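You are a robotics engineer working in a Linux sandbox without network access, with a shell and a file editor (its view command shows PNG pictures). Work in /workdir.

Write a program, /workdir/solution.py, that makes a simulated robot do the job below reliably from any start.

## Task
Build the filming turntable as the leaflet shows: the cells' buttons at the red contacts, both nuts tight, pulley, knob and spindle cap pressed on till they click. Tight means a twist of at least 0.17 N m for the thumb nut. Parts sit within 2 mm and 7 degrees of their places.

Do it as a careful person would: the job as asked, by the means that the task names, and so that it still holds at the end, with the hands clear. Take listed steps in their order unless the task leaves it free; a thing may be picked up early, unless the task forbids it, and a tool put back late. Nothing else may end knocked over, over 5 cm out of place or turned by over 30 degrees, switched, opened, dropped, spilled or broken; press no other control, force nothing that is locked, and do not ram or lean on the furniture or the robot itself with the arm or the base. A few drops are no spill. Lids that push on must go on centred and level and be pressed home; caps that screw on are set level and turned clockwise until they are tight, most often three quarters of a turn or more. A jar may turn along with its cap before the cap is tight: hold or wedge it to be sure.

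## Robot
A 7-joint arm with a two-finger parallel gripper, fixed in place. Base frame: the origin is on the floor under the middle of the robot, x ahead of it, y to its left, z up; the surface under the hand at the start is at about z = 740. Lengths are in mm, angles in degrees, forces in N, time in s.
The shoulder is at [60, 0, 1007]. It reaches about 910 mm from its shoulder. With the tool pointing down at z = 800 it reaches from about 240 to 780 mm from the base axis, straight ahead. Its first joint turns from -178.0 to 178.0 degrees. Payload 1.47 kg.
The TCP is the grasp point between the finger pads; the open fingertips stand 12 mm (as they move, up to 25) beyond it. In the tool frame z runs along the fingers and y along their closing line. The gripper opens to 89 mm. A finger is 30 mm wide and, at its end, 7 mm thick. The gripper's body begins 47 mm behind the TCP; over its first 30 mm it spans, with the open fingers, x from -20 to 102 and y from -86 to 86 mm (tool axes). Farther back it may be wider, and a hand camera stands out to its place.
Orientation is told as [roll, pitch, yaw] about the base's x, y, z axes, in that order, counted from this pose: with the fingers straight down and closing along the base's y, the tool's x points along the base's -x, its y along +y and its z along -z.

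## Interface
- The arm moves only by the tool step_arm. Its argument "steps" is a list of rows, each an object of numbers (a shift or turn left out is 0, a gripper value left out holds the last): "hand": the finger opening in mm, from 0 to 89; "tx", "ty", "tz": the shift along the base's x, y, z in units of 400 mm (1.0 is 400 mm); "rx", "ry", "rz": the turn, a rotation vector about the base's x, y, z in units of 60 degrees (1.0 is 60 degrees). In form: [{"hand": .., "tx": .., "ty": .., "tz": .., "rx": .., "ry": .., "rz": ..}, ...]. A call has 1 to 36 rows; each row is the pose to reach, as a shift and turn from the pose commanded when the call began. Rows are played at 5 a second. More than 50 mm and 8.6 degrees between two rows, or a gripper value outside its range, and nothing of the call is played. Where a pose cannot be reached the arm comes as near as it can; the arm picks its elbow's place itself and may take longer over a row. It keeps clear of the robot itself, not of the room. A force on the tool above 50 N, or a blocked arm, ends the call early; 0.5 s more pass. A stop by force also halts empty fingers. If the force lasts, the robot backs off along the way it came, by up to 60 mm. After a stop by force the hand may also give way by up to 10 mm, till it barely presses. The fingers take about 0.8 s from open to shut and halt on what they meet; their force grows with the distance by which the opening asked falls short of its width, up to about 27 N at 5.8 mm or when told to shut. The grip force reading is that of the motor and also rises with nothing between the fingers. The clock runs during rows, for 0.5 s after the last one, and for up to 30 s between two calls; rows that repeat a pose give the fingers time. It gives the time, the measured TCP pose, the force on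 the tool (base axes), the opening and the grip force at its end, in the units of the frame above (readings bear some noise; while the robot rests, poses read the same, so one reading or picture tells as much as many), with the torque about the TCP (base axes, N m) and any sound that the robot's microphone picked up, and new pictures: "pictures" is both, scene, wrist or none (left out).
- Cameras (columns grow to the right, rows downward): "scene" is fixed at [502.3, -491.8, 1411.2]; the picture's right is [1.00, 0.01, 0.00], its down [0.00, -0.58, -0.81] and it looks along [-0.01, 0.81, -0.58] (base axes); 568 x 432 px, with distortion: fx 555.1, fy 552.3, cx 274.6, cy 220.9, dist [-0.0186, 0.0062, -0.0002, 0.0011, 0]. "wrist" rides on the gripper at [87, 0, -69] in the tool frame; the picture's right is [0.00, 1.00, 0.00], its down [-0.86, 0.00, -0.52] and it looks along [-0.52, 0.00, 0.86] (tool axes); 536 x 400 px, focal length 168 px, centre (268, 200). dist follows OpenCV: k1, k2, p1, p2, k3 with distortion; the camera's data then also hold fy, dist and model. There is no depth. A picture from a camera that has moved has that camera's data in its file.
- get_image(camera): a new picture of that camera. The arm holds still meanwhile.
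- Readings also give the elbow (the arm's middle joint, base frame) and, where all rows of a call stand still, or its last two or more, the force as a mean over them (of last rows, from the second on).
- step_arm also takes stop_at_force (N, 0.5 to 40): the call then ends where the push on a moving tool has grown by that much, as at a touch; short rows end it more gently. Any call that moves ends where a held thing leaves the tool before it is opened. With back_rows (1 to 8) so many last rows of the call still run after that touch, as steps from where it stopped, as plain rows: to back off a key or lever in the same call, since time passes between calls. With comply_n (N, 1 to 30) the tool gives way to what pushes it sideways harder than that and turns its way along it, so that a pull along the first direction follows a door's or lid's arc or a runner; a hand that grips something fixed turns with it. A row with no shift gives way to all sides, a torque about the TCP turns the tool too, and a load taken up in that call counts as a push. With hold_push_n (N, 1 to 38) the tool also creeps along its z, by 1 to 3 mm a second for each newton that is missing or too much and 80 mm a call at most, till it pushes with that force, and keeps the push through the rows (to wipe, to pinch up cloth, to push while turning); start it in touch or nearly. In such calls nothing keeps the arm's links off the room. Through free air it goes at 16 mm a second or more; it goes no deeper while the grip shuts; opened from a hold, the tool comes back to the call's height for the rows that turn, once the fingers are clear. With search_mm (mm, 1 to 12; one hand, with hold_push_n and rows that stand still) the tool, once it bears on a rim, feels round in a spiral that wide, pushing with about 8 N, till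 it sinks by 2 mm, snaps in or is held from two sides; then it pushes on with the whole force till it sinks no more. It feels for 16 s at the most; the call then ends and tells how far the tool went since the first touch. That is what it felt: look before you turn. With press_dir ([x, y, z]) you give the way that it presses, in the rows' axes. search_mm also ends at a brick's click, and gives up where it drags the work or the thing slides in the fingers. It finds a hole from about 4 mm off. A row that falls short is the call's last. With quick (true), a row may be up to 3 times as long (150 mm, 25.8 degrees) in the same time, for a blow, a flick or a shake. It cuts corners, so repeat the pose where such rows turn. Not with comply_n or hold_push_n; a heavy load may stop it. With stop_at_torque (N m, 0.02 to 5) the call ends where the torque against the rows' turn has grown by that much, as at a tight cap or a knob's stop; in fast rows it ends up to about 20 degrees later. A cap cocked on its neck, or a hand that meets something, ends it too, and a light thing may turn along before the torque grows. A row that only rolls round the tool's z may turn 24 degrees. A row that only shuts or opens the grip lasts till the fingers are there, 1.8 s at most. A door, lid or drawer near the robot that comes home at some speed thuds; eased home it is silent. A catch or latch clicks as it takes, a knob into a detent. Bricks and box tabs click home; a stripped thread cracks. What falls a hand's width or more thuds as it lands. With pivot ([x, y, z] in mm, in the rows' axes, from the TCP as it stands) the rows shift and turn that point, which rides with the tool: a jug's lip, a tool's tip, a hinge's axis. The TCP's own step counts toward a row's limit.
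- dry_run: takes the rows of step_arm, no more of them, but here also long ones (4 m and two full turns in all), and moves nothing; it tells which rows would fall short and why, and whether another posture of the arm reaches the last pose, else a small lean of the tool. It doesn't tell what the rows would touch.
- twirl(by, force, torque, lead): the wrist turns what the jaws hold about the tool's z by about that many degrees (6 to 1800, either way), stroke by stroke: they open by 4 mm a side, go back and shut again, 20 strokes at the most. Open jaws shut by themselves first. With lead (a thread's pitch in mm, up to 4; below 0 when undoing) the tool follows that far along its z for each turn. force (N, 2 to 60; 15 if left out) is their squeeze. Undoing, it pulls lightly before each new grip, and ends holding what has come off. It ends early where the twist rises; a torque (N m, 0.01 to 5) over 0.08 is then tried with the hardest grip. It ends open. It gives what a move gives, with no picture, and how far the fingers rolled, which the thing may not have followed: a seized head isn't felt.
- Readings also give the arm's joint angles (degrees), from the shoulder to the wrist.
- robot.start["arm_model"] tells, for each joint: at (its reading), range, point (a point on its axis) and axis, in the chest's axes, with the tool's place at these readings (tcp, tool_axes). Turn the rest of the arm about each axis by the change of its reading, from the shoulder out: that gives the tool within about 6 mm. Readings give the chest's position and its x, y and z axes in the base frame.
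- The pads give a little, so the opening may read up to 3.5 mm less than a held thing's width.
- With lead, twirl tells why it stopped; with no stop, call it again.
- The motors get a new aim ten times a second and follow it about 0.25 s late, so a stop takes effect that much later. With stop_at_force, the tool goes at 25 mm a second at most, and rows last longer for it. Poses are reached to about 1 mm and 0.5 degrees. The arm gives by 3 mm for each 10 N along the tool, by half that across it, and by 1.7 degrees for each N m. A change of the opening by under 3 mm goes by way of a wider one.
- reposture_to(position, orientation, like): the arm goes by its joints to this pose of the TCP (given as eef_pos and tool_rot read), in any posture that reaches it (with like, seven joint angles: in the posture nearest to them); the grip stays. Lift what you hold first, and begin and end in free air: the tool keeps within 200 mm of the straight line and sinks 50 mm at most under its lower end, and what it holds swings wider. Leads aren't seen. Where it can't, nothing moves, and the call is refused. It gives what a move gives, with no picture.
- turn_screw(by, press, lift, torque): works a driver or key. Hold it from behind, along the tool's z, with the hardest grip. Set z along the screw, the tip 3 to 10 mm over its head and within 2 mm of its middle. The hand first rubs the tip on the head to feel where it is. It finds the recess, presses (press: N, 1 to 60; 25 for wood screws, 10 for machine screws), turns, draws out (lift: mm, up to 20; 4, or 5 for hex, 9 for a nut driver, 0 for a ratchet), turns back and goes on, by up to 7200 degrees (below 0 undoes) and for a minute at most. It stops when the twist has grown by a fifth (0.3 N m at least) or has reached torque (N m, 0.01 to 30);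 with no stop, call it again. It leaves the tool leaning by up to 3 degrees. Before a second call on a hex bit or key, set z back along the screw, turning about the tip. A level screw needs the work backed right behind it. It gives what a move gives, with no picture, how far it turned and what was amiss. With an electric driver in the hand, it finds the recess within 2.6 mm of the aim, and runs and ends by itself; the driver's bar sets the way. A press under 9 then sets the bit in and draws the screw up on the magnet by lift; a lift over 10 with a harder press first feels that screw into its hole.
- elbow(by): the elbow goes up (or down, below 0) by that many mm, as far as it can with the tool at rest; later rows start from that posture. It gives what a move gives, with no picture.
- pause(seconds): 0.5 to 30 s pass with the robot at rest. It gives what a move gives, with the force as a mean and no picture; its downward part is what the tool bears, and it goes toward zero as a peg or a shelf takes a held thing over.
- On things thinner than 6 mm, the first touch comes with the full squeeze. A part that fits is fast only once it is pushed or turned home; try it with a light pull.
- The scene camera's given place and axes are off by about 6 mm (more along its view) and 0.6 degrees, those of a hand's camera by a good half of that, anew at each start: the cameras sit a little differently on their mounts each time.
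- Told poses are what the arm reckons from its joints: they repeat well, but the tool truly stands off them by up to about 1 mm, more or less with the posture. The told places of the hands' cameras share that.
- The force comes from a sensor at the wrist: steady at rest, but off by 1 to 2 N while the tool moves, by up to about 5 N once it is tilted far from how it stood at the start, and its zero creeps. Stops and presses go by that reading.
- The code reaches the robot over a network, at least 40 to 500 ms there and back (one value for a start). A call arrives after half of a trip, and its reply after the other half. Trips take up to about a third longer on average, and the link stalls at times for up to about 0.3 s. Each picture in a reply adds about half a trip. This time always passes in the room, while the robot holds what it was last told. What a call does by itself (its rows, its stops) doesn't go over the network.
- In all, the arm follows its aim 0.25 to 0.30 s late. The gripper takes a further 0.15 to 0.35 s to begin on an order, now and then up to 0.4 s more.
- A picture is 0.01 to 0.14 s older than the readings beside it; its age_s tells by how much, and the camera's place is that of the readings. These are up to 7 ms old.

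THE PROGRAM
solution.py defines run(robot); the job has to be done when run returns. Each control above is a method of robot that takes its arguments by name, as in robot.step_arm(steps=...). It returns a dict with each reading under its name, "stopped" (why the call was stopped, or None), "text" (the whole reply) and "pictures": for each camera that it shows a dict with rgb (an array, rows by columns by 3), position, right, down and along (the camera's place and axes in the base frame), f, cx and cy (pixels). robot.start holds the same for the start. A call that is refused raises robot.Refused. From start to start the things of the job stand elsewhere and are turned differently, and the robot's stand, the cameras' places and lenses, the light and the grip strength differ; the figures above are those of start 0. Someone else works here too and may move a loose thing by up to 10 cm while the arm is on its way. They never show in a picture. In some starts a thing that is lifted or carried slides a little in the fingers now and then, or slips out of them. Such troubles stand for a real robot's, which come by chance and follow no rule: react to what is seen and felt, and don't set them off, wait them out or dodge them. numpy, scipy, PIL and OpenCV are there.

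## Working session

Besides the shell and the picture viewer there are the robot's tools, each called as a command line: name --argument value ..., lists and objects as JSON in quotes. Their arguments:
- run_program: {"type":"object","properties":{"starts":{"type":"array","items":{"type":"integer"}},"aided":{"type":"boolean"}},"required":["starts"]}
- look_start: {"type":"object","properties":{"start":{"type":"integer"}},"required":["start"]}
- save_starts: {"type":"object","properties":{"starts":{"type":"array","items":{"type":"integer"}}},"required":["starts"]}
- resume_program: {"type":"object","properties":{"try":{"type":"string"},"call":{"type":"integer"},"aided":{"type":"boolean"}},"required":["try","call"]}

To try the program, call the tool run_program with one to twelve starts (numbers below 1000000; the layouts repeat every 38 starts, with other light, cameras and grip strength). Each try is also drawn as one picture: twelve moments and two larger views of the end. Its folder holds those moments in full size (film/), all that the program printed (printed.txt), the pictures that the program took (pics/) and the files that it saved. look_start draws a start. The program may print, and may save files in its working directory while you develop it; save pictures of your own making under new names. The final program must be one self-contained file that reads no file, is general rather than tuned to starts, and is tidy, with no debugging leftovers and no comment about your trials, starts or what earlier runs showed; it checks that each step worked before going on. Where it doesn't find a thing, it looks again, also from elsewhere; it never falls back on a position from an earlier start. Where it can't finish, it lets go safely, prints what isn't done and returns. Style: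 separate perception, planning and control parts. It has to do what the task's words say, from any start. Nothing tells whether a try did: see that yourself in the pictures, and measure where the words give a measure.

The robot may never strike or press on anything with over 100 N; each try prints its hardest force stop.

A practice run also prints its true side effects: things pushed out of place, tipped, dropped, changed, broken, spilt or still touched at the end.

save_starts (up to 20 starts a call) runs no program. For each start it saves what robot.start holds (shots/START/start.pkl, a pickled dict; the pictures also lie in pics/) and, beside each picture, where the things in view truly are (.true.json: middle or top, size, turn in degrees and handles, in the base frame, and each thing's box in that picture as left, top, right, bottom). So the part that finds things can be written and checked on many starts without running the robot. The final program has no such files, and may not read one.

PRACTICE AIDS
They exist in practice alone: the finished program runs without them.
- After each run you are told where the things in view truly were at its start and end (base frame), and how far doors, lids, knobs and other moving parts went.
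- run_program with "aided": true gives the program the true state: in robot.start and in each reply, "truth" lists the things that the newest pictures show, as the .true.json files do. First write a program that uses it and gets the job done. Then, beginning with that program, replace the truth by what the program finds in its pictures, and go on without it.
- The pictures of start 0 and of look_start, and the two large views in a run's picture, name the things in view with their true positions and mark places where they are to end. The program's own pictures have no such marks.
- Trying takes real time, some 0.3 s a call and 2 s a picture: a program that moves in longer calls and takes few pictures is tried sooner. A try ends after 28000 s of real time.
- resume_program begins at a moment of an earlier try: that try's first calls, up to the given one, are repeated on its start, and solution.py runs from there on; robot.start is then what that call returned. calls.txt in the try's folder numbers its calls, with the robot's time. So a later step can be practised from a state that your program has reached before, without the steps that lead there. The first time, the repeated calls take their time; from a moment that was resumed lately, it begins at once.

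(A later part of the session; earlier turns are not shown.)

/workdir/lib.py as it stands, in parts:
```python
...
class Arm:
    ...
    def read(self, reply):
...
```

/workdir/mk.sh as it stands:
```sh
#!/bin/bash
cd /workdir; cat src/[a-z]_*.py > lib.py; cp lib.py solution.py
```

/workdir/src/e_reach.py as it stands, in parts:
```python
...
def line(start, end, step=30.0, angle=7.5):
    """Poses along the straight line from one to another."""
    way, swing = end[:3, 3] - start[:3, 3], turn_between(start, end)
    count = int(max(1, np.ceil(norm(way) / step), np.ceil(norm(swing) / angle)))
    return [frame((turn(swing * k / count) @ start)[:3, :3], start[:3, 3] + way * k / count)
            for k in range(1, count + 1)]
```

```bash
cd /workdir && cat src/g_arm.py src/h_job.py; cat dev.py
```

```text
# ======================================================================================================================
# Control
# ======================================================================================================================

class Arm:
    """Plays poses on the robot and keeps its latest readings."""

    def __init__(self, robot):
        self.robot = robot
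        self.mount = np.eye(4)
        self.read(robot.start)
        self.aim = self.pose
        self.camera = inverse(self.pose) @ self.view().told

    def read(self, reply):
        self.reply = reply
        rotation = Rotation.from_euler('xyz', reply['tool_rot'], degrees=True).as_matrix()
        self.pose = frame(rotation @ FINGERS_DOWN[:3, :3], reply['eef_pos'])
        self.width = reply['gripper_width']
        self.force = np.array(reply['ft_force'])
        self.torque = np.array(reply['torque'])
        self.stopped = reply['stopped']
        log('    ', reply['time'], self.pose[:3, 3], 'w', self.width, 'F', self.force, 'T', self.torque, self.stopped or '', *re.findall(r'(?im)^.*(?:sound|heard|click|thud|reach|crack).*$', reply['text']))  #DEV

    def view(self):
        return View(self.reply['pictures']['wrist'], self.pose, self.width, self.mount)

    def rows(self, poses, hand=None):
        rows = []
        for pose in poses:
            values = np.concatenate([(pose[:3, 3] - self.aim[:3, 3]) / 400, turn_between(self.aim, pose) / 60])
            rows.append(dict(zip(('tx', 'ty', 'tz', 'rx', 'ry', 'rz'), values.tolist())))
            if hand is not None:
                rows[-1]['hand'] = float(np.clip(hand, 0, OPEN))
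        return rows

    def play(self, poses, hand=None, **options):
        """One call of step_arm. Where it did not play out, the aim is taken from the reading."""
        self.read(self.robot.step_arm(steps=self.rows(poses, hand), **options))
        self.miss = norm(self.pose[:3, 3] - poses[-1][:3, 3])
        cut_short = self.stopped or 'hold_push_n' in options or 'out of reach' in self.reply['text']
        self.aim = self.pose if cut_short else poses[-1]

    def follow(self, poses, hand=None, look=False):
        """Plays any number of poses through free air; returns the view from the last if asked to look."""
        poses = poses + poses[-1:] * 2
        while poses:
            count = 1
            while count < min(len(poses), 36) and norm(turn_between(self.aim, poses[count])) < 160:
                count += 1
            now, poses = poses[:count], poses[count:]
            self.play(now, hand, **({'pictures': 'wrist'} if look and not poses else {}))
            if self.stopped:
                raise Trouble('the arm was stopped: ' + self.stopped)
            if self.miss > 12:
                raise Trouble('the arm fell short of a pose')
        return self.view() if look else None

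    def trim(self, goal, tolerance=0.3):
        """Brings the tool to a pose close by and takes out what the joints' friction leaves of the level error."""
        self.follow(line(self.aim, goal, 12.0))
        for _ in range(4):
            error = (goal[:3, 3] - self.pose[:3, 3]) * (1, 1, 0)
            if norm(error) < tolerance:
                break
            self.play([moved(self.aim, 0.7 * error)])

    def lower(self, by, force, step):
        """Goes straight down in rows of that step till it is pushed back by that force; says whether it was."""
        poses = line(self.aim, raised(self.aim, -by), max(step, by / 35))
        self.play(poses, stop_at_force=force)
        return bool(self.stopped)

    def grip(self, hand):
        self.play([self.aim] * 2, hand)

    def raise_elbow(self):
        if abs(self.reply['joint angles'][4]) > 20:
            self.read(self.robot.elbow(by=150))


# ======================================================================================================================
# The job
# ======================================================================================================================

SEARCH_ORDER = (PLATTER, RISER, DRIVE, COVER, CELL, BOARD, IDLER, KNOB, NUT, BEARING, CAP, PULLEY, MOTOR, BALL)
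TABLE_GUESS = 740.0


class Bench:
    """What is known of the things on the table, and the looks that keep it up to date."""

    def __init__(self, arm):
        self.arm = arm
        self.table = TABLE_GUESS
        self.base = None
        self.fixtures, self.loose, self.filled = [], [], []

    def things(self, without=None):
        fitted = [Thing(seat.kind, self.base.pose @ seat.pose) for seat in self.filled]
        return [thing for thing in [self.base] + self.fixtures + fitted + self.loose if thing not in (None, without)]

    def go(self, pose, hand=None, look=False, load=np.zeros((0, 3))):
        width = self.arm.width if hand is None else max(hand, self.arm.width)
        self.arm.raise_elbow()
        return self.arm.follow(route(self.arm.aim, pose, self.things(), self.table, width, load), hand, look)

    def find_base(self):
        for bearing in (40, 0, 75, -35):
            views = [self.arm.follow(blend(self.arm.aim, pose_of(430, bearing, self.table + 270, 22), 42), OPEN, True)]
            chart = Chart(views, self.table, SHOULDER + 580 * direction(bearing), 450, 3.0)
            tried = [assess(BASE, search(BASE, pose, views, (6, 6, 10, 0, 0, 3)), views) for pose in chart.places(BASE, 3)]
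            self.base = max(tried, key=lambda thing: thing.score)
            if self.base.score > BASE.least:
                return views[0]
        raise Trouble('the base is not to be seen')

    def set_up(self):
        """Finds the base, feels its height and calibrates the camera on it."""
        overview = self.find_base()
        self.base.pose[2, 3] = self.table
        distance, bearing = stance(self.base.pose)[:2]
        views = [self.go(pose_of(distance - 75, bearing, self.table + 95, twist=twist), OPEN, True)
                 for twist in (-140, -70, 0, 70, 140)] + [overview]
        self.base = calibrate(self.base.pose, views)
        spot = stance(self.base.pose @ shift(25, -45))
        lean = max(0.0, (spot[0] - 690) / 4)
        pads = shift(-15 * np.sign(lean), 0, fingertip(4))
        above = pose_of(*spot[:2], self.table + PLATE + 12, lean) @ inverse(pads)
        self.go(above, 4)
        if not self.arm.lower(30, 4, 1.0):
            raise Trouble('the base is not felt where it is seen')
        self.table = self.base.pose[2, 3] = (self.arm.pose @ pads)[2, 3] - PLATE
        self.base = calibrate(self.base.pose, views)
        log('table', self.table, 'base', self.base.position, yaw_of(self.base.pose), self.base.score, 'mount', self.arm.mount[:3, 3])  #DEV
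        return overview

    def station(self, along, across, height):
        bearing = azimuth(self.base.position)
        eye = self.base.position + direction(bearing - 90) * along + direction(bearing) * across
        return within_reach(pose_of(norm((eye - SHOULDER)[:2]) - 50, azimuth(eye), self.table + height - 97, 25))

    def survey(self, overview):
        stations = [(along, -190) for along in (-330, -165, 0, 165, 330)] + [(along, -10) for along in (400, 230, 60, -130, -320)]
        views = [self.go(self.station(*place, 230), OPEN, True) for place in stations]
        chart = Chart(views + [overview], self.table, self.base.position, 560, 3.0)
        self.fixtures = [thing for thing in [discover_leaflet(chart, self.base)] if thing and thing.score > LEAFLET.least]
        self.fixtures += discover(chart, TRAY, 1, self.things())
        self.look_for_missing(Chart(views, self.table, self.base.position, 560))

    def look_for_missing(self, chart):
        for kind in SEARCH_ORDER:
            missing = KIT[kind] - sum(thing.kind is kind for thing in self.things())
            if missing > 0:
                found = discover(chart, kind, missing, self.things())
                self.loose += found
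                log('  found', kind.name, missing, [(t.position, round(t.score, 2), round(tilt_of(t.pose))) for t in found])  #DEV

    def inspect(self, place):
        """Takes two close looks at a place and brings all loose things there up to date."""
        views = []
        for side in (-32, 32):
            pose = viewpoint(place, self.things(), self.table, self.arm.camera, self.arm.aim, aside=(0, side))
            views.append(self.go(pose, OPEN, True))
        for thing in list(self.loose):
            if norm(thing.position - place) < 80 + thing.kind.radius and len(nearest(views, thing.pose)) == 2:
                seen = locate(thing.kind, thing.pose, views, self.things(thing), self.table)
                log('  seen', thing.kind.name, seen.position, seen.position - thing.position, round(seen.score, 2), round(tilt_of(seen.pose)))  #DEV
                thing.pose, thing.score = seen.pose, seen.score
                if seen.score < thing.kind.least:
                    self.loose.remove(thing)
        self.look_for_missing(Chart(views, self.table, place, 150))
        return views

    def refit_base(self, view, held=()):
        others = solids_of([thing for thing in self.things() if thing.kind in KIT] + list(held), self.base.pose, 150)
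        pose = search(BASE, self.base.pose, [view], (3, 3, 0, 0, 0, 1), others, 3, 100)
        pose = fit(BASE, pose, [view], (2, 2, 2, 0, 0, 1), others)
        seen = assess(BASE, pose, [view], others)
        log('  base', pose[:3, 3] - self.base.position, round(wrap(yaw_of(pose) - yaw_of(self.base.pose)), 2), round(seen.score, 2))  #DEV
        self.base.pose = upright(*pose[:2, 3], self.table, yaw_of(pose))


class Builder:
    def __init__(self, robot):
        self.arm = Arm(robot)
        self.bench = Bench(self.arm)

    def pick(self, thing, plan, views):
        arm, bench = self.arm, self.bench
        view = bench.go(raised(thing.pose @ plan.take, 30), plan.width + PICK_SPARE + 14, True)
        others = solids_of(bench.things(thing), thing.pose, 80)
        spread = (1, 1, 0, 0, 0, 1 * bool(thing.kind.symmetry))
        seen = assess(thing.kind, fit(thing.kind, thing.pose, [view], spread, others), [view], others)
        log('  last look', seen.position - thing.position, round(seen.score, 2))  #DEV
        thing.pose = fit(thing.kind, thing.pose, views + [view], spread, others, (1.5, 1.2))
        take = thing.pose @ plan.take
        arm.follow([arm.aim], plan.width + PICK_SPARE)
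        arm.trim(raised(take, thing.kind.height + 2 if thing.kind.height < 20 else 20), 0.5)
        arm.lower(arm.pose[2, 3] - take[2, 3], 4, 2.5)
        log('  at take', apply(inverse(take), arm.pose[:3, 3]))  #DEV
        arm.grip(0)
        held = inverse(arm.pose) @ thing.pose
        log('  held', held[:3, 3], 'width', arm.width, plan.width)  #DEV
        bench.loose.remove(thing)
        arm.follow(line(arm.aim, raised(arm.aim, 25), 6))
        return held

    def place(self, seat, plan, held, tilt):
        arm, bench, kind = self.arm, self.bench, seat.kind
        wanted = inverse(plan.take)
        error = (held[:3, 3] - wanted[:3, 3]) * (1, 0, 1)
        put = raised(seat.pose, seat.drop) @ plan.put @ shift(*-error)
        load = apply(held, kind.edges[::5, 0])
        view = bench.go(raised(bench.base.pose @ put, seat.entry + 14), None, True, load)
        bench.refit_base(view, [Thing(kind, arm.pose @ held)])
        goal = bench.base.pose @ put
        arm.trim(raised(goal, seat.entry + 2.5))
        log('  above', arm.pose[:3, 3] - goal[:3, 3])  #DEV
        first = min(seat.entry, 8) + 2.5
        stopped = arm.lower(first, 6, 1.2)
        if not stopped:
            stopped = arm.lower(max(arm.pose[2, 3] - goal[2, 3] - 4, 0.1), 8, 3) or arm.lower(9, 6, 1.0)
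        log('  down', arm.pose[:3, 3] - goal[:3, 3], stopped)  #DEV
        if kind in (KNOB, PULLEY, CAP):
            arm.play([arm.aim] * 15, hold_push_n=22)
            log('  pressed', arm.pose[:3, 3] - goal[:3, 3], arm.reply['text'])  #DEV
        if kind is NUT:
            for _ in range(2):
                arm.read(arm.robot.twirl(by=1500, force=30, torque=0.25, lead=1.0))
                arm.aim = arm.pose
                log('  twirled', arm.pose[:3, 3] - goal[:3, 3], arm.reply['text'])  #DEV
        arm.grip(plan.width + RELEASE_SPARE)
        view = arm.follow(line(arm.aim, raised(arm.aim, 45), 8), look=True)
        pose = bench.base.pose @ seat.pose
        others = solids_of(bench.things(), pose, 60)
        seen = assess(kind, fit(kind, pose, [view], (0, 0, 2, 0, 0, 0), others, (3, 2, 1.2)), [view], others)
        log('  check', seen.position - pose[:3, 3], round(seen.score, 2))  #DEV
        bench.filled.append(seat)

    def install(self, seat):
        bench = self.bench
        thing = min((thing for thing in bench.loose if thing.kind is seat.kind), key=lambda each: -each.score)
        views = bench.inspect(apply(thing.pose, Z * thing.kind.height / 2))
        plan = plan_transfer(thing, bench.base.pose @ raised(seat.pose, seat.drop), bench.things(thing), bench.table)
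        log('  plan', plan.cost, stance(thing.pose @ plan.take), stance(bench.base.pose @ seat.pose @ plan.put), inverse(plan.take)[:3, 3])  #DEV
        self.place(seat, plan, self.pick(thing, plan, views), 0)

    def build(self):
        self.bench.survey(self.bench.set_up())
        for seat in [SEATS[1], SEATS[0]] + SEATS[2:]:
            log('==', seat.kind.name)  #DEV
            dump(self)  #DEV
            self.install(seat)


def run(robot):
    Builder(robot).build()
from lib import *
import pickle,time,cv2
from tmp.ds import load,SETS
from tmp.crop import grid
np.set_printoptions(precision=2,suppress=True,linewidth=160)
def views_of(path):
    D=load(path); mount=np.eye(4); V=[]
    for d in D:
        v=View(d['pic'],d['pose'],d['width'],mount); v.rgb=d['pic']['rgb']; v.tag=d['tag']; V.append(v)
    return V
def zoom(view,at,half,n=300,things=(),gain=1.0):
    eye=view.pose[:3,3]; at=np.array(at,float); z=at-eye; d=norm(z); z=z/d
    up=-view.pose[:3,1]; x=unit(np.cross(z,up)); y=np.cross(z,x)
    g=(np.arange(n)+.5)/n*2*half-half; u,v=np.meshgrid(g,g)
    m=view.project(at+u[...,None]*x+v[...,None]*y).astype(np.float32)
    im=cv2.remap(np.ascontiguousarray(view.rgb[:,:,::-1]),m,None,cv2.INTER_LANCZOS4)
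    if gain!=1: im=cv2.convertScaleAbs(im,alpha=gain)
    for t in things:
        P=apply(t.pose,view.outline(t.kind,t.pose)[0]); q=P-eye; q=q*(d/(q@z))[:,None]
        for a,b in zip((q@x+half)/2/half*n-.5,(q@y+half)/2/half*n-.5): cv2.circle(im,(int(a*16),int(b*16)),12,(255,0,255),-1,cv2.LINE_AA,4)
    return im
def mvals(m): return np.concatenate([m[:3,3],turn_between(np.eye(4),m)])
NAMES={'small motor':MOTOR,'idler wheel':IDLER,'thrust bearing':BEARING,'drive wheel':DRIVE,'steel ball':BALL,'cell cover':COVER,'control board':BOARD,'turntable platter':PLATTER,'walnut riser':RISER,'drive pulley':PULLEY,'teal cell':CELL,'turntable base':BASE}
def calibrated(s):
    V=views_of(SETS[s]); m,b=pickle.load(open('tmp/cal.pkl','rb'))[s]; V[0].mount[:]=m
    return V,b
def close6():
    V=views_of('runs/009_start6/data.pkl'); b=calibrate(upright(378,449,740,-46),V[:5]); return V,b
import glob,json
def pic_view(path,mount,width=89):
    from geo import cam_load
    c=cam_load(path); told=frame(np.column_stack([c[k] for k in('right','down','along')]),c['position'])
    s,co=0.5191,0.8547
    cam=frame(np.column_stack([(0,1,0),(-co,0,-s),(-s,0,co)]),(87,0,-69))
    v=View(c,told@inverse(cam),width,mount); v.rgb=c['rgb']; v.tag=path[-13:-10]; return v
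def close24():
    m=nudge(np.eye(4),[0.3,2.7,4.0,0,0.17,-0.3]); return {int(p[-13:-10]):pic_view(p,m) for p in sorted(glob.glob('runs/005_start24/pics/*wrist.png'))}
KINDS={k.name:k for k in list(KIT)+[BASE,TRAY,LEAFLET]}
def inv(s): return [Thing(KINDS[n],p,sc) for n,p,sc in pickle.load(open(f'tmp/inv{s}.pkl','rb'))]
```

View /workdir/start0/pics/000_scene.png

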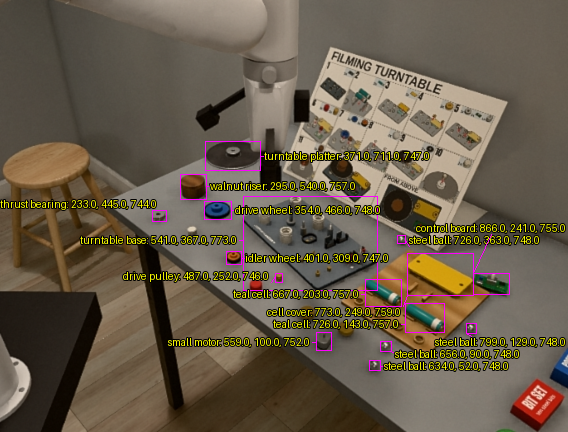

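```bash
cd /workdir && ./mk.sh && rm -f log.txt && python -c "import lib" && rm -f log.txt; ls runs
```

```text
003_start0
004_start24
005_start24
006_start24
007_start0
007_start1
007_start8
008_start10
008_start11
008_start15
008_start21
008_start22
008_start24
008_start29
008_start30
008_start35
008_start37
008_start6
008_start9
009_start6
```

run_program --starts '[6]'

```text
start 6: the program crashed; ended at 6 s after 1 calls; force stops 0; side effects: none; picture: runs/010_start6/film.png
truly, at the start (base frame, mm): turntable base middle [378.0, 449.0, 773.0], turned -46.0 degrees; small motor middle [571.0, 33.0, 752.0], turned -80.0 degrees; idler wheel middle [127.0, 519.0, 747.0], turned 145.0 degrees; thrust bearing middle [255.0, 405.0, 744.0], turned -119.0 degrees; drive wheel middle [61.0, 442.0, 748.0], turned -13.0 degrees; steel ball middle [125.0, 380.0, 748.0], turned 143.0 degrees; steel ball middle [394.0, 227.0, 748.0], turned 53.0 degrees; steel ball middle [664.0, 286.0, 748.0], turned 32.0 degrees; steel ball middle [479.0, 114.0, 748.0], turned 0.0 degrees; cell cover middle [596.0, 285.0, 759.0], turned -45.0 degrees; control board middle [503.0, 307.0, 759.0], turned 70.0 degrees; turntable platter middle [224.0, 605.0, 747.0], turned -43.0 degrees; walnut riser middle [78.0, 637.0, 757.0], turned 139.0 degrees; drive pulley middle [387.0, 291.0, 746.0], turned 81.0 degrees; teal cell middle [490.0, 238.0, 757.0], turned -45.0 degrees; teal cell middle [549.0, 179.0, 757.0], turned -45.0 degrees
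truly, at the end (base frame, mm): turntable base middle [378.0, 449.0, 773.0], turned -46.0 degrees; small motor middle [571.0, 33.0, 752.0], turned -80.0 degrees; idler wheel middle [127.0, 519.0, 747.0], turned 145.0 degrees; thrust bearing middle [255.0, 405.0, 744.0], turned -119.0 degrees; drive wheel middle [61.0, 442.0, 748.0], turned -13.0 degrees; steel ball middle [125.0, 380.0, 748.0], turned 143.0 degrees; steel ball middle [394.0, 227.0, 748.0], turned 53.0 degrees; steel ball middle [664.0, 286.0, 748.0], turned 32.0 degrees; steel ball middle [479.0, 114.0, 748.0], turned 0.0 degrees; cell cover middle [596.0, 285.0, 759.0], turned -45.0 degrees; control board middle [503.0, 307.0, 759.0], turned 70.0 degrees; turntable platter middle [224.0, 605.0, 747.0], turned -43.0 degrees; walnut riser middle [78.0, 637.0, 757.0], turned 139.0 degrees; drive pulley middle [387.0, 291.0, 746.0], turned 81.0 degrees; teal cell middle [490.0, 238.0, 757.0], turned -45.0 degrees; teal cell middle [549.0, 179.0, 757.0], turned -45.0 degrees
Traceback (most recent call last):
  File "solution.py", line 1220, in run
    Builder(robot).build()
    ~~~~~~~~~~~~~~~~~~~~^^
  File "solution.py", line 1212, in build
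    self.bench.survey(self.bench.set_up())
                      ~~~~~~~~~~~~~~~~~^^
  File "solution.py", line 1085, in set_up
    views = [self.go(pose_of(distance - 75, bearing, self.table + 95, twist=twist), OPEN, True)
             ~~~~~~~^^^^^^^^^^^^^^^^^^^^^^^^^^^^^^^^^^^^^^^^^^^^^^^^^^^^^^^^^^^^^^^^^^^^^^^^^^^
  File "solution.py", line 1068, in go
    return self.arm.follow(route(self.arm.aim, pose, self.things(), self.table, width, load), hand, look)
                           ~~~~~^^^^^^^^^^^^^^^^^^^^^^^^^^^^^^^^^^^^^^^^^^^^^^^^^^^^^^^^^^^^
  File "solution.py", line 940, in route
    return line(start, first) * (first[2, 3] > start[2, 3] + 1) + middle + line(last, end)
           ~~~~~~~~~~~~~~~~~~~^~~~~~~~~~~~~~~~~~~~~~~~~~~~~~~~~
TypeError: can't multiply sequence by non-int of type 'numpy.bool'
```

```bash
cd /workdir && python - <<'E'
p='src/f_plan.py'; s=open(p).read()
s=s.replace("    return line(start, first) * (first[2, 3] > start[2, 3] + 1) + middle + line(last, end)","    return line(start, first) + middle + line(last, end)")
open(p,'w').write(s)
E
./mk.sh
```

```text
(no output)
```

run_program --starts '[6]'

```text
start 6: the program crashed; ended at 380 s after 103 calls; force stops 0; side effects: none; picture: runs/011_start6/film.png
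truly, at the start (base frame, mm): turntable base middle [378.0, 449.0, 773.0], turned -46.0 degrees; small motor middle [571.0, 33.0, 752.0], turned -80.0 degrees; idler wheel middle [127.0, 519.0, 747.0], turned 145.0 degrees; thrust bearing middle [255.0, 405.0, 744.0], turned -119.0 degrees; drive wheel middle [61.0, 442.0, 748.0], turned -13.0 degrees; steel ball middle [125.0, 380.0, 748.0], turned 143.0 degrees; steel ball middle [394.0, 227.0, 748.0], turned 53.0 degrees; steel ball middle [664.0, 286.0, 748.0], turned 32.0 degrees; steel ball middle [479.0, 114.0, 748.0], turned 0.0 degrees; cell cover middle [596.0, 285.0, 759.0], turned -45.0 degrees; control board middle [503.0, 307.0, 759.0], turned 70.0 degrees; turntable platter middle [224.0, 605.0, 747.0], turned -43.0 degrees; walnut riser middle [78.0, 637.0, 757.0], turned 139.0 degrees; drive pulley middle [387.0, 291.0, 746.0], turned 81.0 degrees; teal cell middle [490.0, 238.0, 757.0], turned -45.0 degrees; teal cell middle [549.0, 179.0, 757.0], turned -45.0 degrees
truly, at the end (base frame, mm): turntable base middle [378.0, 449.0, 773.0], turned -46.0 degrees; small motor middle [571.0, 33.0, 752.0], turned -80.0 degrees; idler wheel middle [127.0, 519.0, 747.0], turned 145.0 degrees; thrust bearing middle [255.0, 405.0, 744.0], turned -119.0 degrees; drive wheel middle [61.0, 442.0, 748.0], turned -13.0 degrees; steel ball middle [125.0, 380.0, 748.0], turned 143.0 degrees; steel ball middle [394.0, 227.0, 748.0], turned 53.0 degrees; steel ball middle [664.0, 286.0, 748.0], turned 32.0 degrees; steel ball middle [479.0, 114.0, 748.0], turned 0.0 degrees; cell cover middle [453.0, 420.0, 779.0], turned 134.0 degrees; control board middle [503.0, 308.0, 759.0], turned 70.0 degrees; turntable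 platter middle [224.0, 605.0, 747.0], turned -43.0 degrees; walnut riser middle [78.0, 637.0, 757.0], turned 139.0 degrees; drive pulley middle [387.0, 291.0, 746.0], turned 81.0 degrees; teal cell middle [444.0, 410.0, 768.0], turned -45.0 degrees; thumb nut middle [265.0, 229.0, 746.0], turned 144.0 degrees
Traceback (most recent call last):
  File "solution.py", line 1220, in run
    Builder(robot).build()
    ~~~~~~~~~~~~~~~~~~~~^^
  File "solution.py", line 1216, in build
    self.install(seat)
    ~~~~~~~~~~~~^^^^^^
  File "solution.py", line 1206, in install
    views = bench.inspect(apply(thing.pose, Z * thing.kind.height / 2))
  File "solution.py", line 1126, in inspect
    views.append(self.go(pose, OPEN, True))
                 ~~~~~~~^^^^^^^^^^^^^^^^^^
  File "solution.py", line 1068, in go
    return self.arm.follow(route(self.arm.aim, pose, self.things(), self.table, width, load), hand, look)
           ~~~~~~~~~~~~~~~^^^^^^^^^^^^^^^^^^^^^^^^^^^^^^^^^^^^^^^^^^^^^^^^^^^^^^^^^^^^^^^^^^^^^^^^^^^^^^^
  File "solution.py", line 1018, in follow
    raise Trouble('the arm fell short of a pose')
<run_path>.Trouble: the arm fell short of a pose
```

```bash
cd /workdir && ls runs/011_start6 && cut -c1-200 runs/011_start6/log.txt
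```

```text
calls.txt
film
film.png
log.txt
pics
printed.txt
solution.py
state00.pkl
state01.pkl
state02.pkl
state03.pkl
state04.pkl
     0.0 [ 379.2  137.9 1074.8] w 88.8 F [0. 0. 0.] T [0. 0. 0.] 
     5.7 [ 389.5  276.4 1009.5] w 88.8 F [0.  0.3 0.8] T [-0.07  0.02 -0.02] 
     12.1 [336.4 386.8 835.1] w 88.8 F [ 0.1 -0.2 -0.2] T [0.03 0.01 0.  ] 
     15.7 [336.4 387.  835. ] w 88.8 F [0.  0.2 0.3] T [-0.03 -0.01  0.  ] 
     19.2 [336.4 387.2 835.1] w 88.8 F [-0.1  0.  -0.2] T [-0.01 -0.02  0.  ] 
     22.8 [336.  387.3 834.9] w 88.8 F [ 0.4  0.  -0.2] T [0.   0.05 0.  ] 
     26.3 [336.2 387.  834.8] w 88.8 F [ 0.1 -0.1  0. ] T [ 0.02  0.01 -0.01] 
     34.2 [363.5 399.2 786.3] w 4.8 F [0.  0.  0.2] T [ 0.01 -0.01  0.  ] 
     37.5 [363.9 399.3 775.2] w 0.0 F [0.1 0.1 0.2] T [-0.01  0.01  0.  ] stopped in row 13: the force on the tool changed by as much as was asked; the commanded pose now lies on the row's line, as fa
table 740.6 base [378.09 448.66 740.6 ] -45.37 0.63 mount [-0.15 -0.44 12.14]
     43.0 [  5.3 434.4 874. ] w 88.8 F [0.6 0.7 0.6] T [-0.1   0.08  0.02] 
     44.1 [  5.3 434.4 873.9] w 88.8 F [0.6 0.8 0.7] T [-0.12  0.08  0.03]  out of reach, approached as far as the arm can: row 1
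     46.3 [123.7 339.7 874. ] w 88.8 F [0.6 0.8 0.7] T [-0.14  0.07  0.01] 
     47.4 [123.6 339.7 874. ] w 88.8 F [0.4 0.9 0.6] T [-0.14  0.06  0.  ]  out of reach, approached as far as the arm can: row 1
     49.8 [239.4 252.3 873.8] w 88.8 F [0.3 0.9 0.7] T [-0.15  0.06 -0.03] 
     50.8 [239.3 252.4 873.8] w 88.8 F [0.4 1.  0.7] T [-0.17  0.07 -0.03]  out of reach, approached as far as the arm can: row 1
     53.3 [359.6 172.8 874. ] w 88.8 F [0.1 0.6 0.8] T [-0.12  0.04 -0.03] 
     54.3 [359.5 172.9 874. ] w 88.8 F [0.3 0.6 0.9] T [-0.11  0.08 -0.01]  out of reach, approached as far as the arm can: row 1
     56.6 [488.6  91.5 873.9] w 88.8 F [-0.4  0.3  0.4] T [-0.06 -0.06 -0.01] 
     59.1 [650.9 193.1 873.6] w 88.8 F [-0.1  0.4  0.4] T [-0.07 -0.02 -0.03] 
     61.7 [517.  280.7 873.6] w 88.8 F [0.  0.5 0.6] T [-0.1   0.01 -0.03] 
     64.0 [387.7 367.9 873.3] w 88.8 F [0.5 0.6 0.5] T [-0.09  0.07  0.  ] 
     66.6 [247.5 469.1 873.7] w 88.8 F [0.6 0.8 0.8] T [-0.14  0.08  0.01] 
     69.3 [107.  575.7 873.6] w 88.8 F [0.6 0.8 0.8] T [-0.13  0.08  0.03] 
  found platter 1 [(array([223.71, 605.77, 740.6 ]), np.float64(0.77), 0)]
  found riser 1 [(array([ 77.6 , 636.92, 740.6 ]), np.float64(0.72), 0)]
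  found drive wheel 1 [(array([ 61.04, 441.71, 740.6 ]), np.float64(0.89), 0)]
  found cover 1 [(array([597.23, 284.89, 757.6 ]), np.float64(0.91), 0)]
  found cell 2 [(array([491.  , 238.48, 748.6 ]), np.float64(0.69), 0), (array([550.97, 179.  , 748.6 ]), np.float64(0.67), 0)]
  found control board 1 [(array([503.82, 307.82, 748.6 ]), np.float64(0.63), 0)]
  found idler wheel 1 [(array([127.6 , 520.32, 740.6 ]), np.float64(0.83), 0)]
  found knob 1 [(array([295.7 , 272.81, 740.6 ]), np.float64(0.86), 0)]
  found thumb nut 2 [(array([414.  , 126.76, 740.6 ]), np.float64(0.72), 0), (array([266.06, 229.41, 740.6 ]), np.float64(0.54), 0)]
  found thrust bearing 1 [(array([255.08, 405.46, 740.6 ]), np.float64(0.77), 0)]
  found spindle cap 1 [(array([129.28, 408.45, 740.6 ]), np.float64(0.76), 0)]
  found pulley 1 [(array([388.44, 290.98, 740.6 ]), np.float64(0.78), 0)]
  found motor 1 [(array([573.58,  32.95, 740.6 ]), np.float64(0.43), 0)]
  found ball 4 [(array([125.28, 379.54, 740.6 ]), np.float64(0.41), 0), (array([664.48, 285.99, 740.6 ]), np.float64(0.33), 0), (array([480.93, 113.84, 740.6 ]), np.float64(0.29), 0), (array([394.94, 
== cell
     100.5 [106.8 575.7 873.8] w 88.8 F [0.7 0.6 0.5] T [-0.1   0.08  0.02]  out of reach, approached as far as the arm can: row 1
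     105.2 [430.7 167.8 823.3] w 88.8 F [-0.1 -0.1  0.3] T [ 0.02 -0.01 -0.01] 
     107.4 [400.2 223.4 823.7] w 88.8 F [ 0.  -0.1  0.2] T [ 0.01 -0.02 -0.01] 
  seen cell [490.3  237.67 748.6 ] [-0.7  -0.81  0.  ] 0.78 0
  seen cell [551.72 177.06 748.6 ] [ 0.75 -1.94  0.  ] 0.6 0
  plan 1.77 [491.58  28.91 779.65  -0.     0.   -73.06] [591.37  46.74 784.65   0.     0.   -92.12] [ 0.    0.   31.04]
     112.2 [490.2 237.8 810.1] w 39.5 F [0.  0.  0.1] T [ 0.   -0.01  0.  ] 
  last look [ 0.16 -0.65  0.  ] 0.65
     114.0 [490.1 237.7 810.2] w 25.5 F [0.2 0.  0. ] T [0.01 0.03 0.  ] 
     115.2 [490.2 236.9 799.9] w 25.5 F [-0.1 -0.2  0.1] T [ 0.03 -0.03 -0.01] 
     116.1 [490.4 238.1 800.1] w 25.5 F [0.  0.  0.2] T [ 0.01 -0.01 -0.01] 
     116.9 [490.3 237.9 800. ] w 25.5 F [ 0.1 -0.2  0. ] T [ 0.03  0.01 -0.01] 
     119.4 [490.2 236.9 779.8] w 25.5 F [ 0.1 -0.1  0.4] T [0.02 0.   0.01] 
  at take [ 0.39  0.56 -0.15]
     120.8 [490.2 236.9 779.8] w 18.0 F [ 0.2 -0.3  0.3] T [0.03 0.03 0.01] 
  held [-0.45 -0.67 31.2 ] width 18.0 18
     122.9 [489.9 237.  804.1] w 18.0 F [ 0.1  0.  -0.5] T [0.01 0.01 0.  ] 
     125.3 [465.5 430.3 812.1] w 17.5 F [-0.2 -0.3 -0.6] T [ 0.03 -0.05  0.  ] 
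  base [ 0.06 -0.15 -0.48] -0.12 0.23
     126.8 [465.4 429.8 800.6] w 17.5 F [ 0.   0.  -0.2] T [ 0.   -0.01  0.01] 
     127.6 [465.4 429.8 800.7] w 17.5 F [ 0.1  0.1 -0.4] T [-0.01  0.01  0.01] 
     128.4 [465.4 429.8 800.6] w 17.5 F [ 0.2  0.1 -0.1] T [0.   0.03 0.02] 
     129.3 [465.7 430.9 800.6] w 17.5 F [ 0.2 -0.1 -0.2] T [0.01 0.02 0.  ] 
     130.1 [465.2 429.8 800.3] w 17.5 F [ 0.  -0.1 -0.4] T [0.02 0.   0.01] 
  above [-0.37 -0.26 15.5 ]
     132.8 [465.2 430.5 794.3] w 17.5 F [0.5 0.9 0.2] T [-0.02 -0.01  0.01] stopped in row 9: the force on the tool changed by as much as was asked; the commanded pose now lies on the row's line, as f
  down [-0.37  0.44  9.5 ] True
     134.2 [465.  429.5 794.3] w 22.8 F [ 0.2 -0.2  0.2] T [0.02 0.02 0.  ] 
     136.5 [465.4 429.7 839.7] w 22.8 F [ 0.1  0.1 -0.2] T [-0.01  0.    0.01] 
  check [0.  0.  3.9] 0.65
== cell
     140.4 [532.4 226.9 823.6] w 88.8 F [ 0.2 -0.1 -0.1] T [0.02 0.03 0.  ] 
     143.9 [455.9 220.9 823.3] w 88.8 F [ 0.2 -0.2  0. ] T [0.03 0.01 0.01] 
  seen cell [550.4  178.16 748.6 ] [-1.32  1.11  0.  ] 0.79 0
  plan 2.73 [521.76  19.97 779.65   0.     0.   -64.4 ] [561.87  46.84 784.65   0.     0.   -92.33] [ 0.    0.   31.04]
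     147.7 [550.6 177.6 809.3] w 40.0 F [ 0.2 -0.3  0.1] T [0.05 0.02 0.01] 
  last look [0.62 0.29 0.  ] 0.7
     149.6 [550.6 177.5 809.4] w 26.0 F [ 0.  -0.1  0.2] T [0.02 0.   0.01] 
     150.8 [550.8 177.6 799.6] w 26.0 F [0.2 0.1 0.1] T [-0.02  0.01  0.01] 
     151.6 [550.8 177.6 799.7] w 26.0 F [-0.1 -0.1  0.1] T [ 0.02 -0.02  0.01] 
     152.4 [549.9 178.1 799.4] w 26.0 F [ 0.1 -0.1  0.2] T [0.01 0.01 0.01] 
     153.3 [550.1 178.  799.6] w 26.0 F [0.3 0.1 0.3] T [-0.01  0.02  0.01] 
     155.5 [551.2 177.9 779.6] w 26.0 F [0.1 0.  0.3] T [0.01 0.   0.  ] 
  at take [ 0.69 -0.36  0.05]
     157.1 [551.3 177.8 779.7] w 18.0 F [ 0.  -0.1  0.3] T [0.01 0.01 0.01] 
  held [-1.   0.2 31.1] width 18.0 18
     159.1 [550.8 178.  805.1] w 18.0 F [ 0.   0.  -0.2] T [ 0.01 -0.02  0.  ] 
     162.0 [445.2 408.5 811. ] w 18.0 F [-0.3 -0.2 -0.5] T [ 0.03 -0.05  0.  ] 
  base [-0.01  0.35 -0.36] -0.09 0.07
     163.4 [445.4 408.8 800.1] w 18.0 F [ 0.  -0.1 -0.6] T [ 0.02 -0.01  0.01] 
     164.2 [445.5 408.8 800.1] w 18.0 F [ 0.2  0.1 -0.4] T [0.   0.03 0.01] 
     165.1 [444.6 409.2 799.9] w 18.0 F [-0.2  0.  -0.4] T [ 0.   -0.04  0.01] 
     165.9 [444.8 410.4 800. ] w 18.0 F [ 0.1  0.  -0.3] T [0.   0.01 0.01] 
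     166.7 [444.4 408.9 799.8] w 18.0 F [ 0.  -0.1 -0.5] T [ 0.03 -0.02  0.01] 
  above [-0.59 -0.46 15.1 ]
     169.5 [445.3 409.3 792.6] w 18.0 F [ 0.2 -0.2  0.5] T [ 0.02  0.03 -0.03] stopped in row 9: the force on the tool changed by as much as was asked; the commanded pose now lies on the row's line, a
  down [ 0.31 -0.06  7.9 ] True
     171.1 [445.8 409.7 794.2] w 22.8 F [-0.1 -0.5  2.9] T [ 0.07 -0.06  0.01] 
     173.3 [445.  409.  837.5] w 22.8 F [ 0.1 -0.2 -0.1] T [0.02 0.01 0.  ] 
  check [0.   0.   5.07] 0.61
== cover
     176.8 [571.1 332.1 825.4] w 88.8 F [ 0.1 -0.1 -0.1] T [0.02 0.   0.01] 
     180.1 [495.2 315.1 825.1] w 88.8 F [0.  0.1 0.2] T [0.01 0.   0.01] 
  seen cover [597.46 284.96 757.6 ] [0.23 0.06 0.  ] 0.94 0
  seen control board [503.96 307.1  748.6 ] [ 0.14 -0.72  0.  ] 0.61 0
  plan 0.8 [608.33  27.93 778.61  -0.     0.   -72.72] [576.58  46.8  796.61  -0.    -0.    87.62] [ 0.    0.   21.01]
     185.6 [597.8 284.6 808.4] w 76.0 F [0.  0.  0.1] T [ 0.01 -0.01  0.01] 
  last look [ 0.17 -0.09  0.  ] 0.92
     187.4 [597.7 284.6 808.2] w 62.0 F [0.  0.  0.3] T [ 0.01 -0.01  0.  ] 
     189.0 [596.9 284.6 784.4] w 62.0 F [ 0.  -0.1  0.2] T [ 0.02 -0.02  0.  ] 
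     189.8 [598.1 284.5 784.4] w 62.0 F [0.1 0.2 0.3] T [-0.02  0.    0.01] 
     190.6 [598.  284.5 784.3] w 62.0 F [-0.1  0.2  0.3] T [-0.02 -0.02  0.  ] 
     191.5 [597.1 285.6 784.3] w 62.0 F [0.  0.1 0.2] T [-0.01 -0.01  0.01] 
     192.3 [597.2 285.5 784.2] w 62.0 F [-0.1 -0.1  0.1] T [ 0.03 -0.03  0.01] 
     193.5 [597.7 284.5 778.8] w 62.0 F [0.2 0.1 0.1] T [-0.01  0.02  0.  ] 
  at take [ 0.39  0.15 -0.19]
     195.5 [597.6 284.5 778.8] w 54.0 F [0.2 0.1 0.4] T [0.   0.02 0.01] 
  held [-0.28 -0.22 21.2 ] width 54.0 54
     197.5 [597.  284.7 804.3] w 54.0 F [ 0.  -0.2 -0.2] T [ 0.04 -0.01  0.  ] 
     202.6 [474.5 406.4 833.2] w 54.0 F [-0.1 -0.2 -0.5] T [ 0.04 -0.02  0.01] 
     204.4 [454.3 420.3 822.9] w 54.0 F [ 0.1 -0.1 -0.1] T [0.02 0.   0.01] 
  base [ 0.31 -1.   -0.49] 0.06 0.44
     205.8 [454.7 419.4 811.2] w 54.0 F [ 0.2 -0.1 -0.2] T [0.02 0.01 0.01] 
  above [-0.16 -0.17 14.4 ]
     207.9 [455.  419.7 808.7] w 54.0 F [ 0.1 -0.1  0.5] T [0.02 0.01 0.  ] stopped in row 7: the force on the tool changed by as much as was asked; the commanded pose now lies on the row's line, as f
  down [ 0.14  0.13 11.9 ] True
     209.2 [454.9 419.1 808.8] w 58.0 F [ 0.1 -0.1  0.3] T [ 0.01 -0.01  0.  ] 
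     211.4 [454.5 419.6 853.7] w 58.0 F [ 0.2 -0.1  0.1] T [0.02 0.02 0.01] 
  check [0.   0.   0.28] 0.9
== thumb nut
     212.7 [454.5 419.5 853.5] w 58.0 F [ 0.  -0.3  0.4] T [0.05 0.   0.02]  out of reach, approached as far as the arm can: row 1
     217.2 [369.2  30.  812.4] w 88.8 F [ 0.1 -0.3 -0.2] T [0.05 0.01 0.01] 
     219.3 [347.4  90.1 812.5] w 88.8 F [ 0.2 -0.3  0.1] T [0.05 0.02 0.01] 
  seen thumb nut [413.31 126.93 740.6 ] [-0.69  0.17  0.  ] 0.65 0
  plan 0.06 [375.42  19.76 768.66   0.     0.    -4.76] [579.53  51.06 807.66  -0.     0.    -6.58] [ 0.    0.   28.06]
     223.0 [413.  126.7 798.2] w 47.2 F [ 0.  -0.2  0. ] T [ 0.04 -0.01  0.  ] 
  last look [ 0.9  -0.32  0.  ] 0.85
     224.7 [413.  126.7 798.2] w 33.2 F [ 0.2 -0.1  0.2] T [0.02 0.03 0.01] 
     226.1 [412.6 126.8 782.7] w 33.2 F [ 0.3 -0.1  0.2] T [0.02 0.03 0.02] 
     226.9 [413.6 126.5 782.7] w 33.2 F [ 0.1  0.1 -0.1] T [-0.02  0.    0.01] 
     227.8 [413.5 126.5 782.7] w 33.2 F [ 0.1 -0.3  0. ] T [0.04 0.01 0.01] 
     229.6 [413.6 127.  768.3] w 33.2 F [0.4 0.  0.5] T [0.   0.03 0.01] 
  at take [0.24 0.02 0.36]
     231.2 [413.7 127.  768.5] w 24.5 F [ 0.3 -0.2  0.4] T [-0.01  0.01  0.  ] 
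  held [-0.43  0.05 27.9 ] width 24.5 25
     233.2 [413.7 127.2 793.5] w 24.5 F [ 0.2  0.  -0.6] T [0.   0.03 0.  ] 
     236.7 [423.9 451.1 829. ] w 24.5 F [ 0.1 -0.2 -0.4] T [0.03 0.   0.01] 
  base [ 0.06  0.6  -0.15] 0.06 0.61
     238.2 [424.6 451.4 818.2] w 24.5 F [ 0.  -0.3 -0.3] T [ 0.06 -0.02  0.  ] 
     239.0 [424.6 451.4 818.2] w 24.5 F [ 0.1 -0.2 -0.3] T [0.04 0.01 0.  ] 
     239.8 [424.6 451.4 818.2] w 24.5 F [ 0.  -0.3 -0.2] T [ 0.06 -0.01  0.01] 
     240.6 [424.6 451.4 818.2] w 24.5 F [-0.1 -0.2 -0.1] T [ 0.03 -0.02  0.01] 
     241.4 [424.6 451.4 818.2] w 24.5 F [ 0.  -0.2  0. ] T [0.03 0.   0.  ] 
  above [ 0.01 -0.32 10.7 ]
     243.6 [424.1 452.2 813.9] w 24.5 F [0.1 0.2 0.4] T [0.   0.05 0.01] stopped in row 8: the force on the tool changed by as much as was asked; the commanded pose now lies on the row's line, as far 
  down [-0.49  0.48  6.4 ] True
     309.0 [423.3 451.9 811.1] w 37.5 F [ 0.4 -0.1  0.2] T [0.03 0.05 0.02] 
  twirled [-1.29  0.18  3.6 ] time: 309.0
eef_pos: [423.3, 451.9, 811.1]
tool_rot: [0.0, -1.1, 44.3]
ft_force: [0.4, -0.1, 0.2]
mean force: [0.3, -0.05, 0.12]
torque: [0.03, 0.05, 0.02]
gripper_width: 37.5
grip_force: 0.0
joint angles: [72.5, 33.4, -24.5, 101.5, 17.7, 47.8, 175.6]
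elbow: [141.0, 185.0, 1224.9]
chest position: [0.0, -0.0, 1006.8]
chest axes: [[1.0, 0.0, 0.0], [0.0, 1.0, 0.0], [0.0, 0.0, 1.0]]
fingers rolled: 1080.0
strokes: 7
     372.4 [423.4 452.3 808.6] w 37.5 F [ 0.2 -0.1  0.3] T [0.02 0.02 0.01] 
  twirled [-1.19  0.58  1.1 ] time: 372.4
eef_pos: [423.4, 452.3, 808.6]
tool_rot: [-0.5, -1.0, 43.5]
ft_force: [0.2, -0.1, 0.3]
mean force: [0.09, -0.14, 0.36]
torque: [0.02, 0.02, 0.01]
gripper_width: 37.5
grip_force: 0.2
joint angles: [74.7, 34.3, -26.9, 101.2, 19.2, 48.1, 175.6]
elbow: [137.2, 190.0, 1222.2]
chest position: [0.0, -0.0, 1006.8]
chest axes: [[1.0, 0.0, 0.0], [0.0, 1.0, 0.0], [0.0, 0.0, 1.0]]
fingers rolled: 900.0
strokes: 6
     373.9 [423.4 452.3 808.6] w 29.5 F [0.2 0.  0.5] T [0.02 0.02 0.  ] 
     376.1 [424.1 452.3 853.5] w 29.5 F [0.3 0.  0.1] T [0.02 0.04 0.02] 
  check [ 0.    0.   -1.37] 0.69
== thumb nut
     379.4 [400.8 343.5 843. ] w 88.8 F [0.5 0.1 0.4] T [0.   0.08 0.03]  out of reach, approached as far as the arm can: row 7 (row 7: joint 7 at its end (1 is at the shoulder); short by 4.0 mm and 1
```

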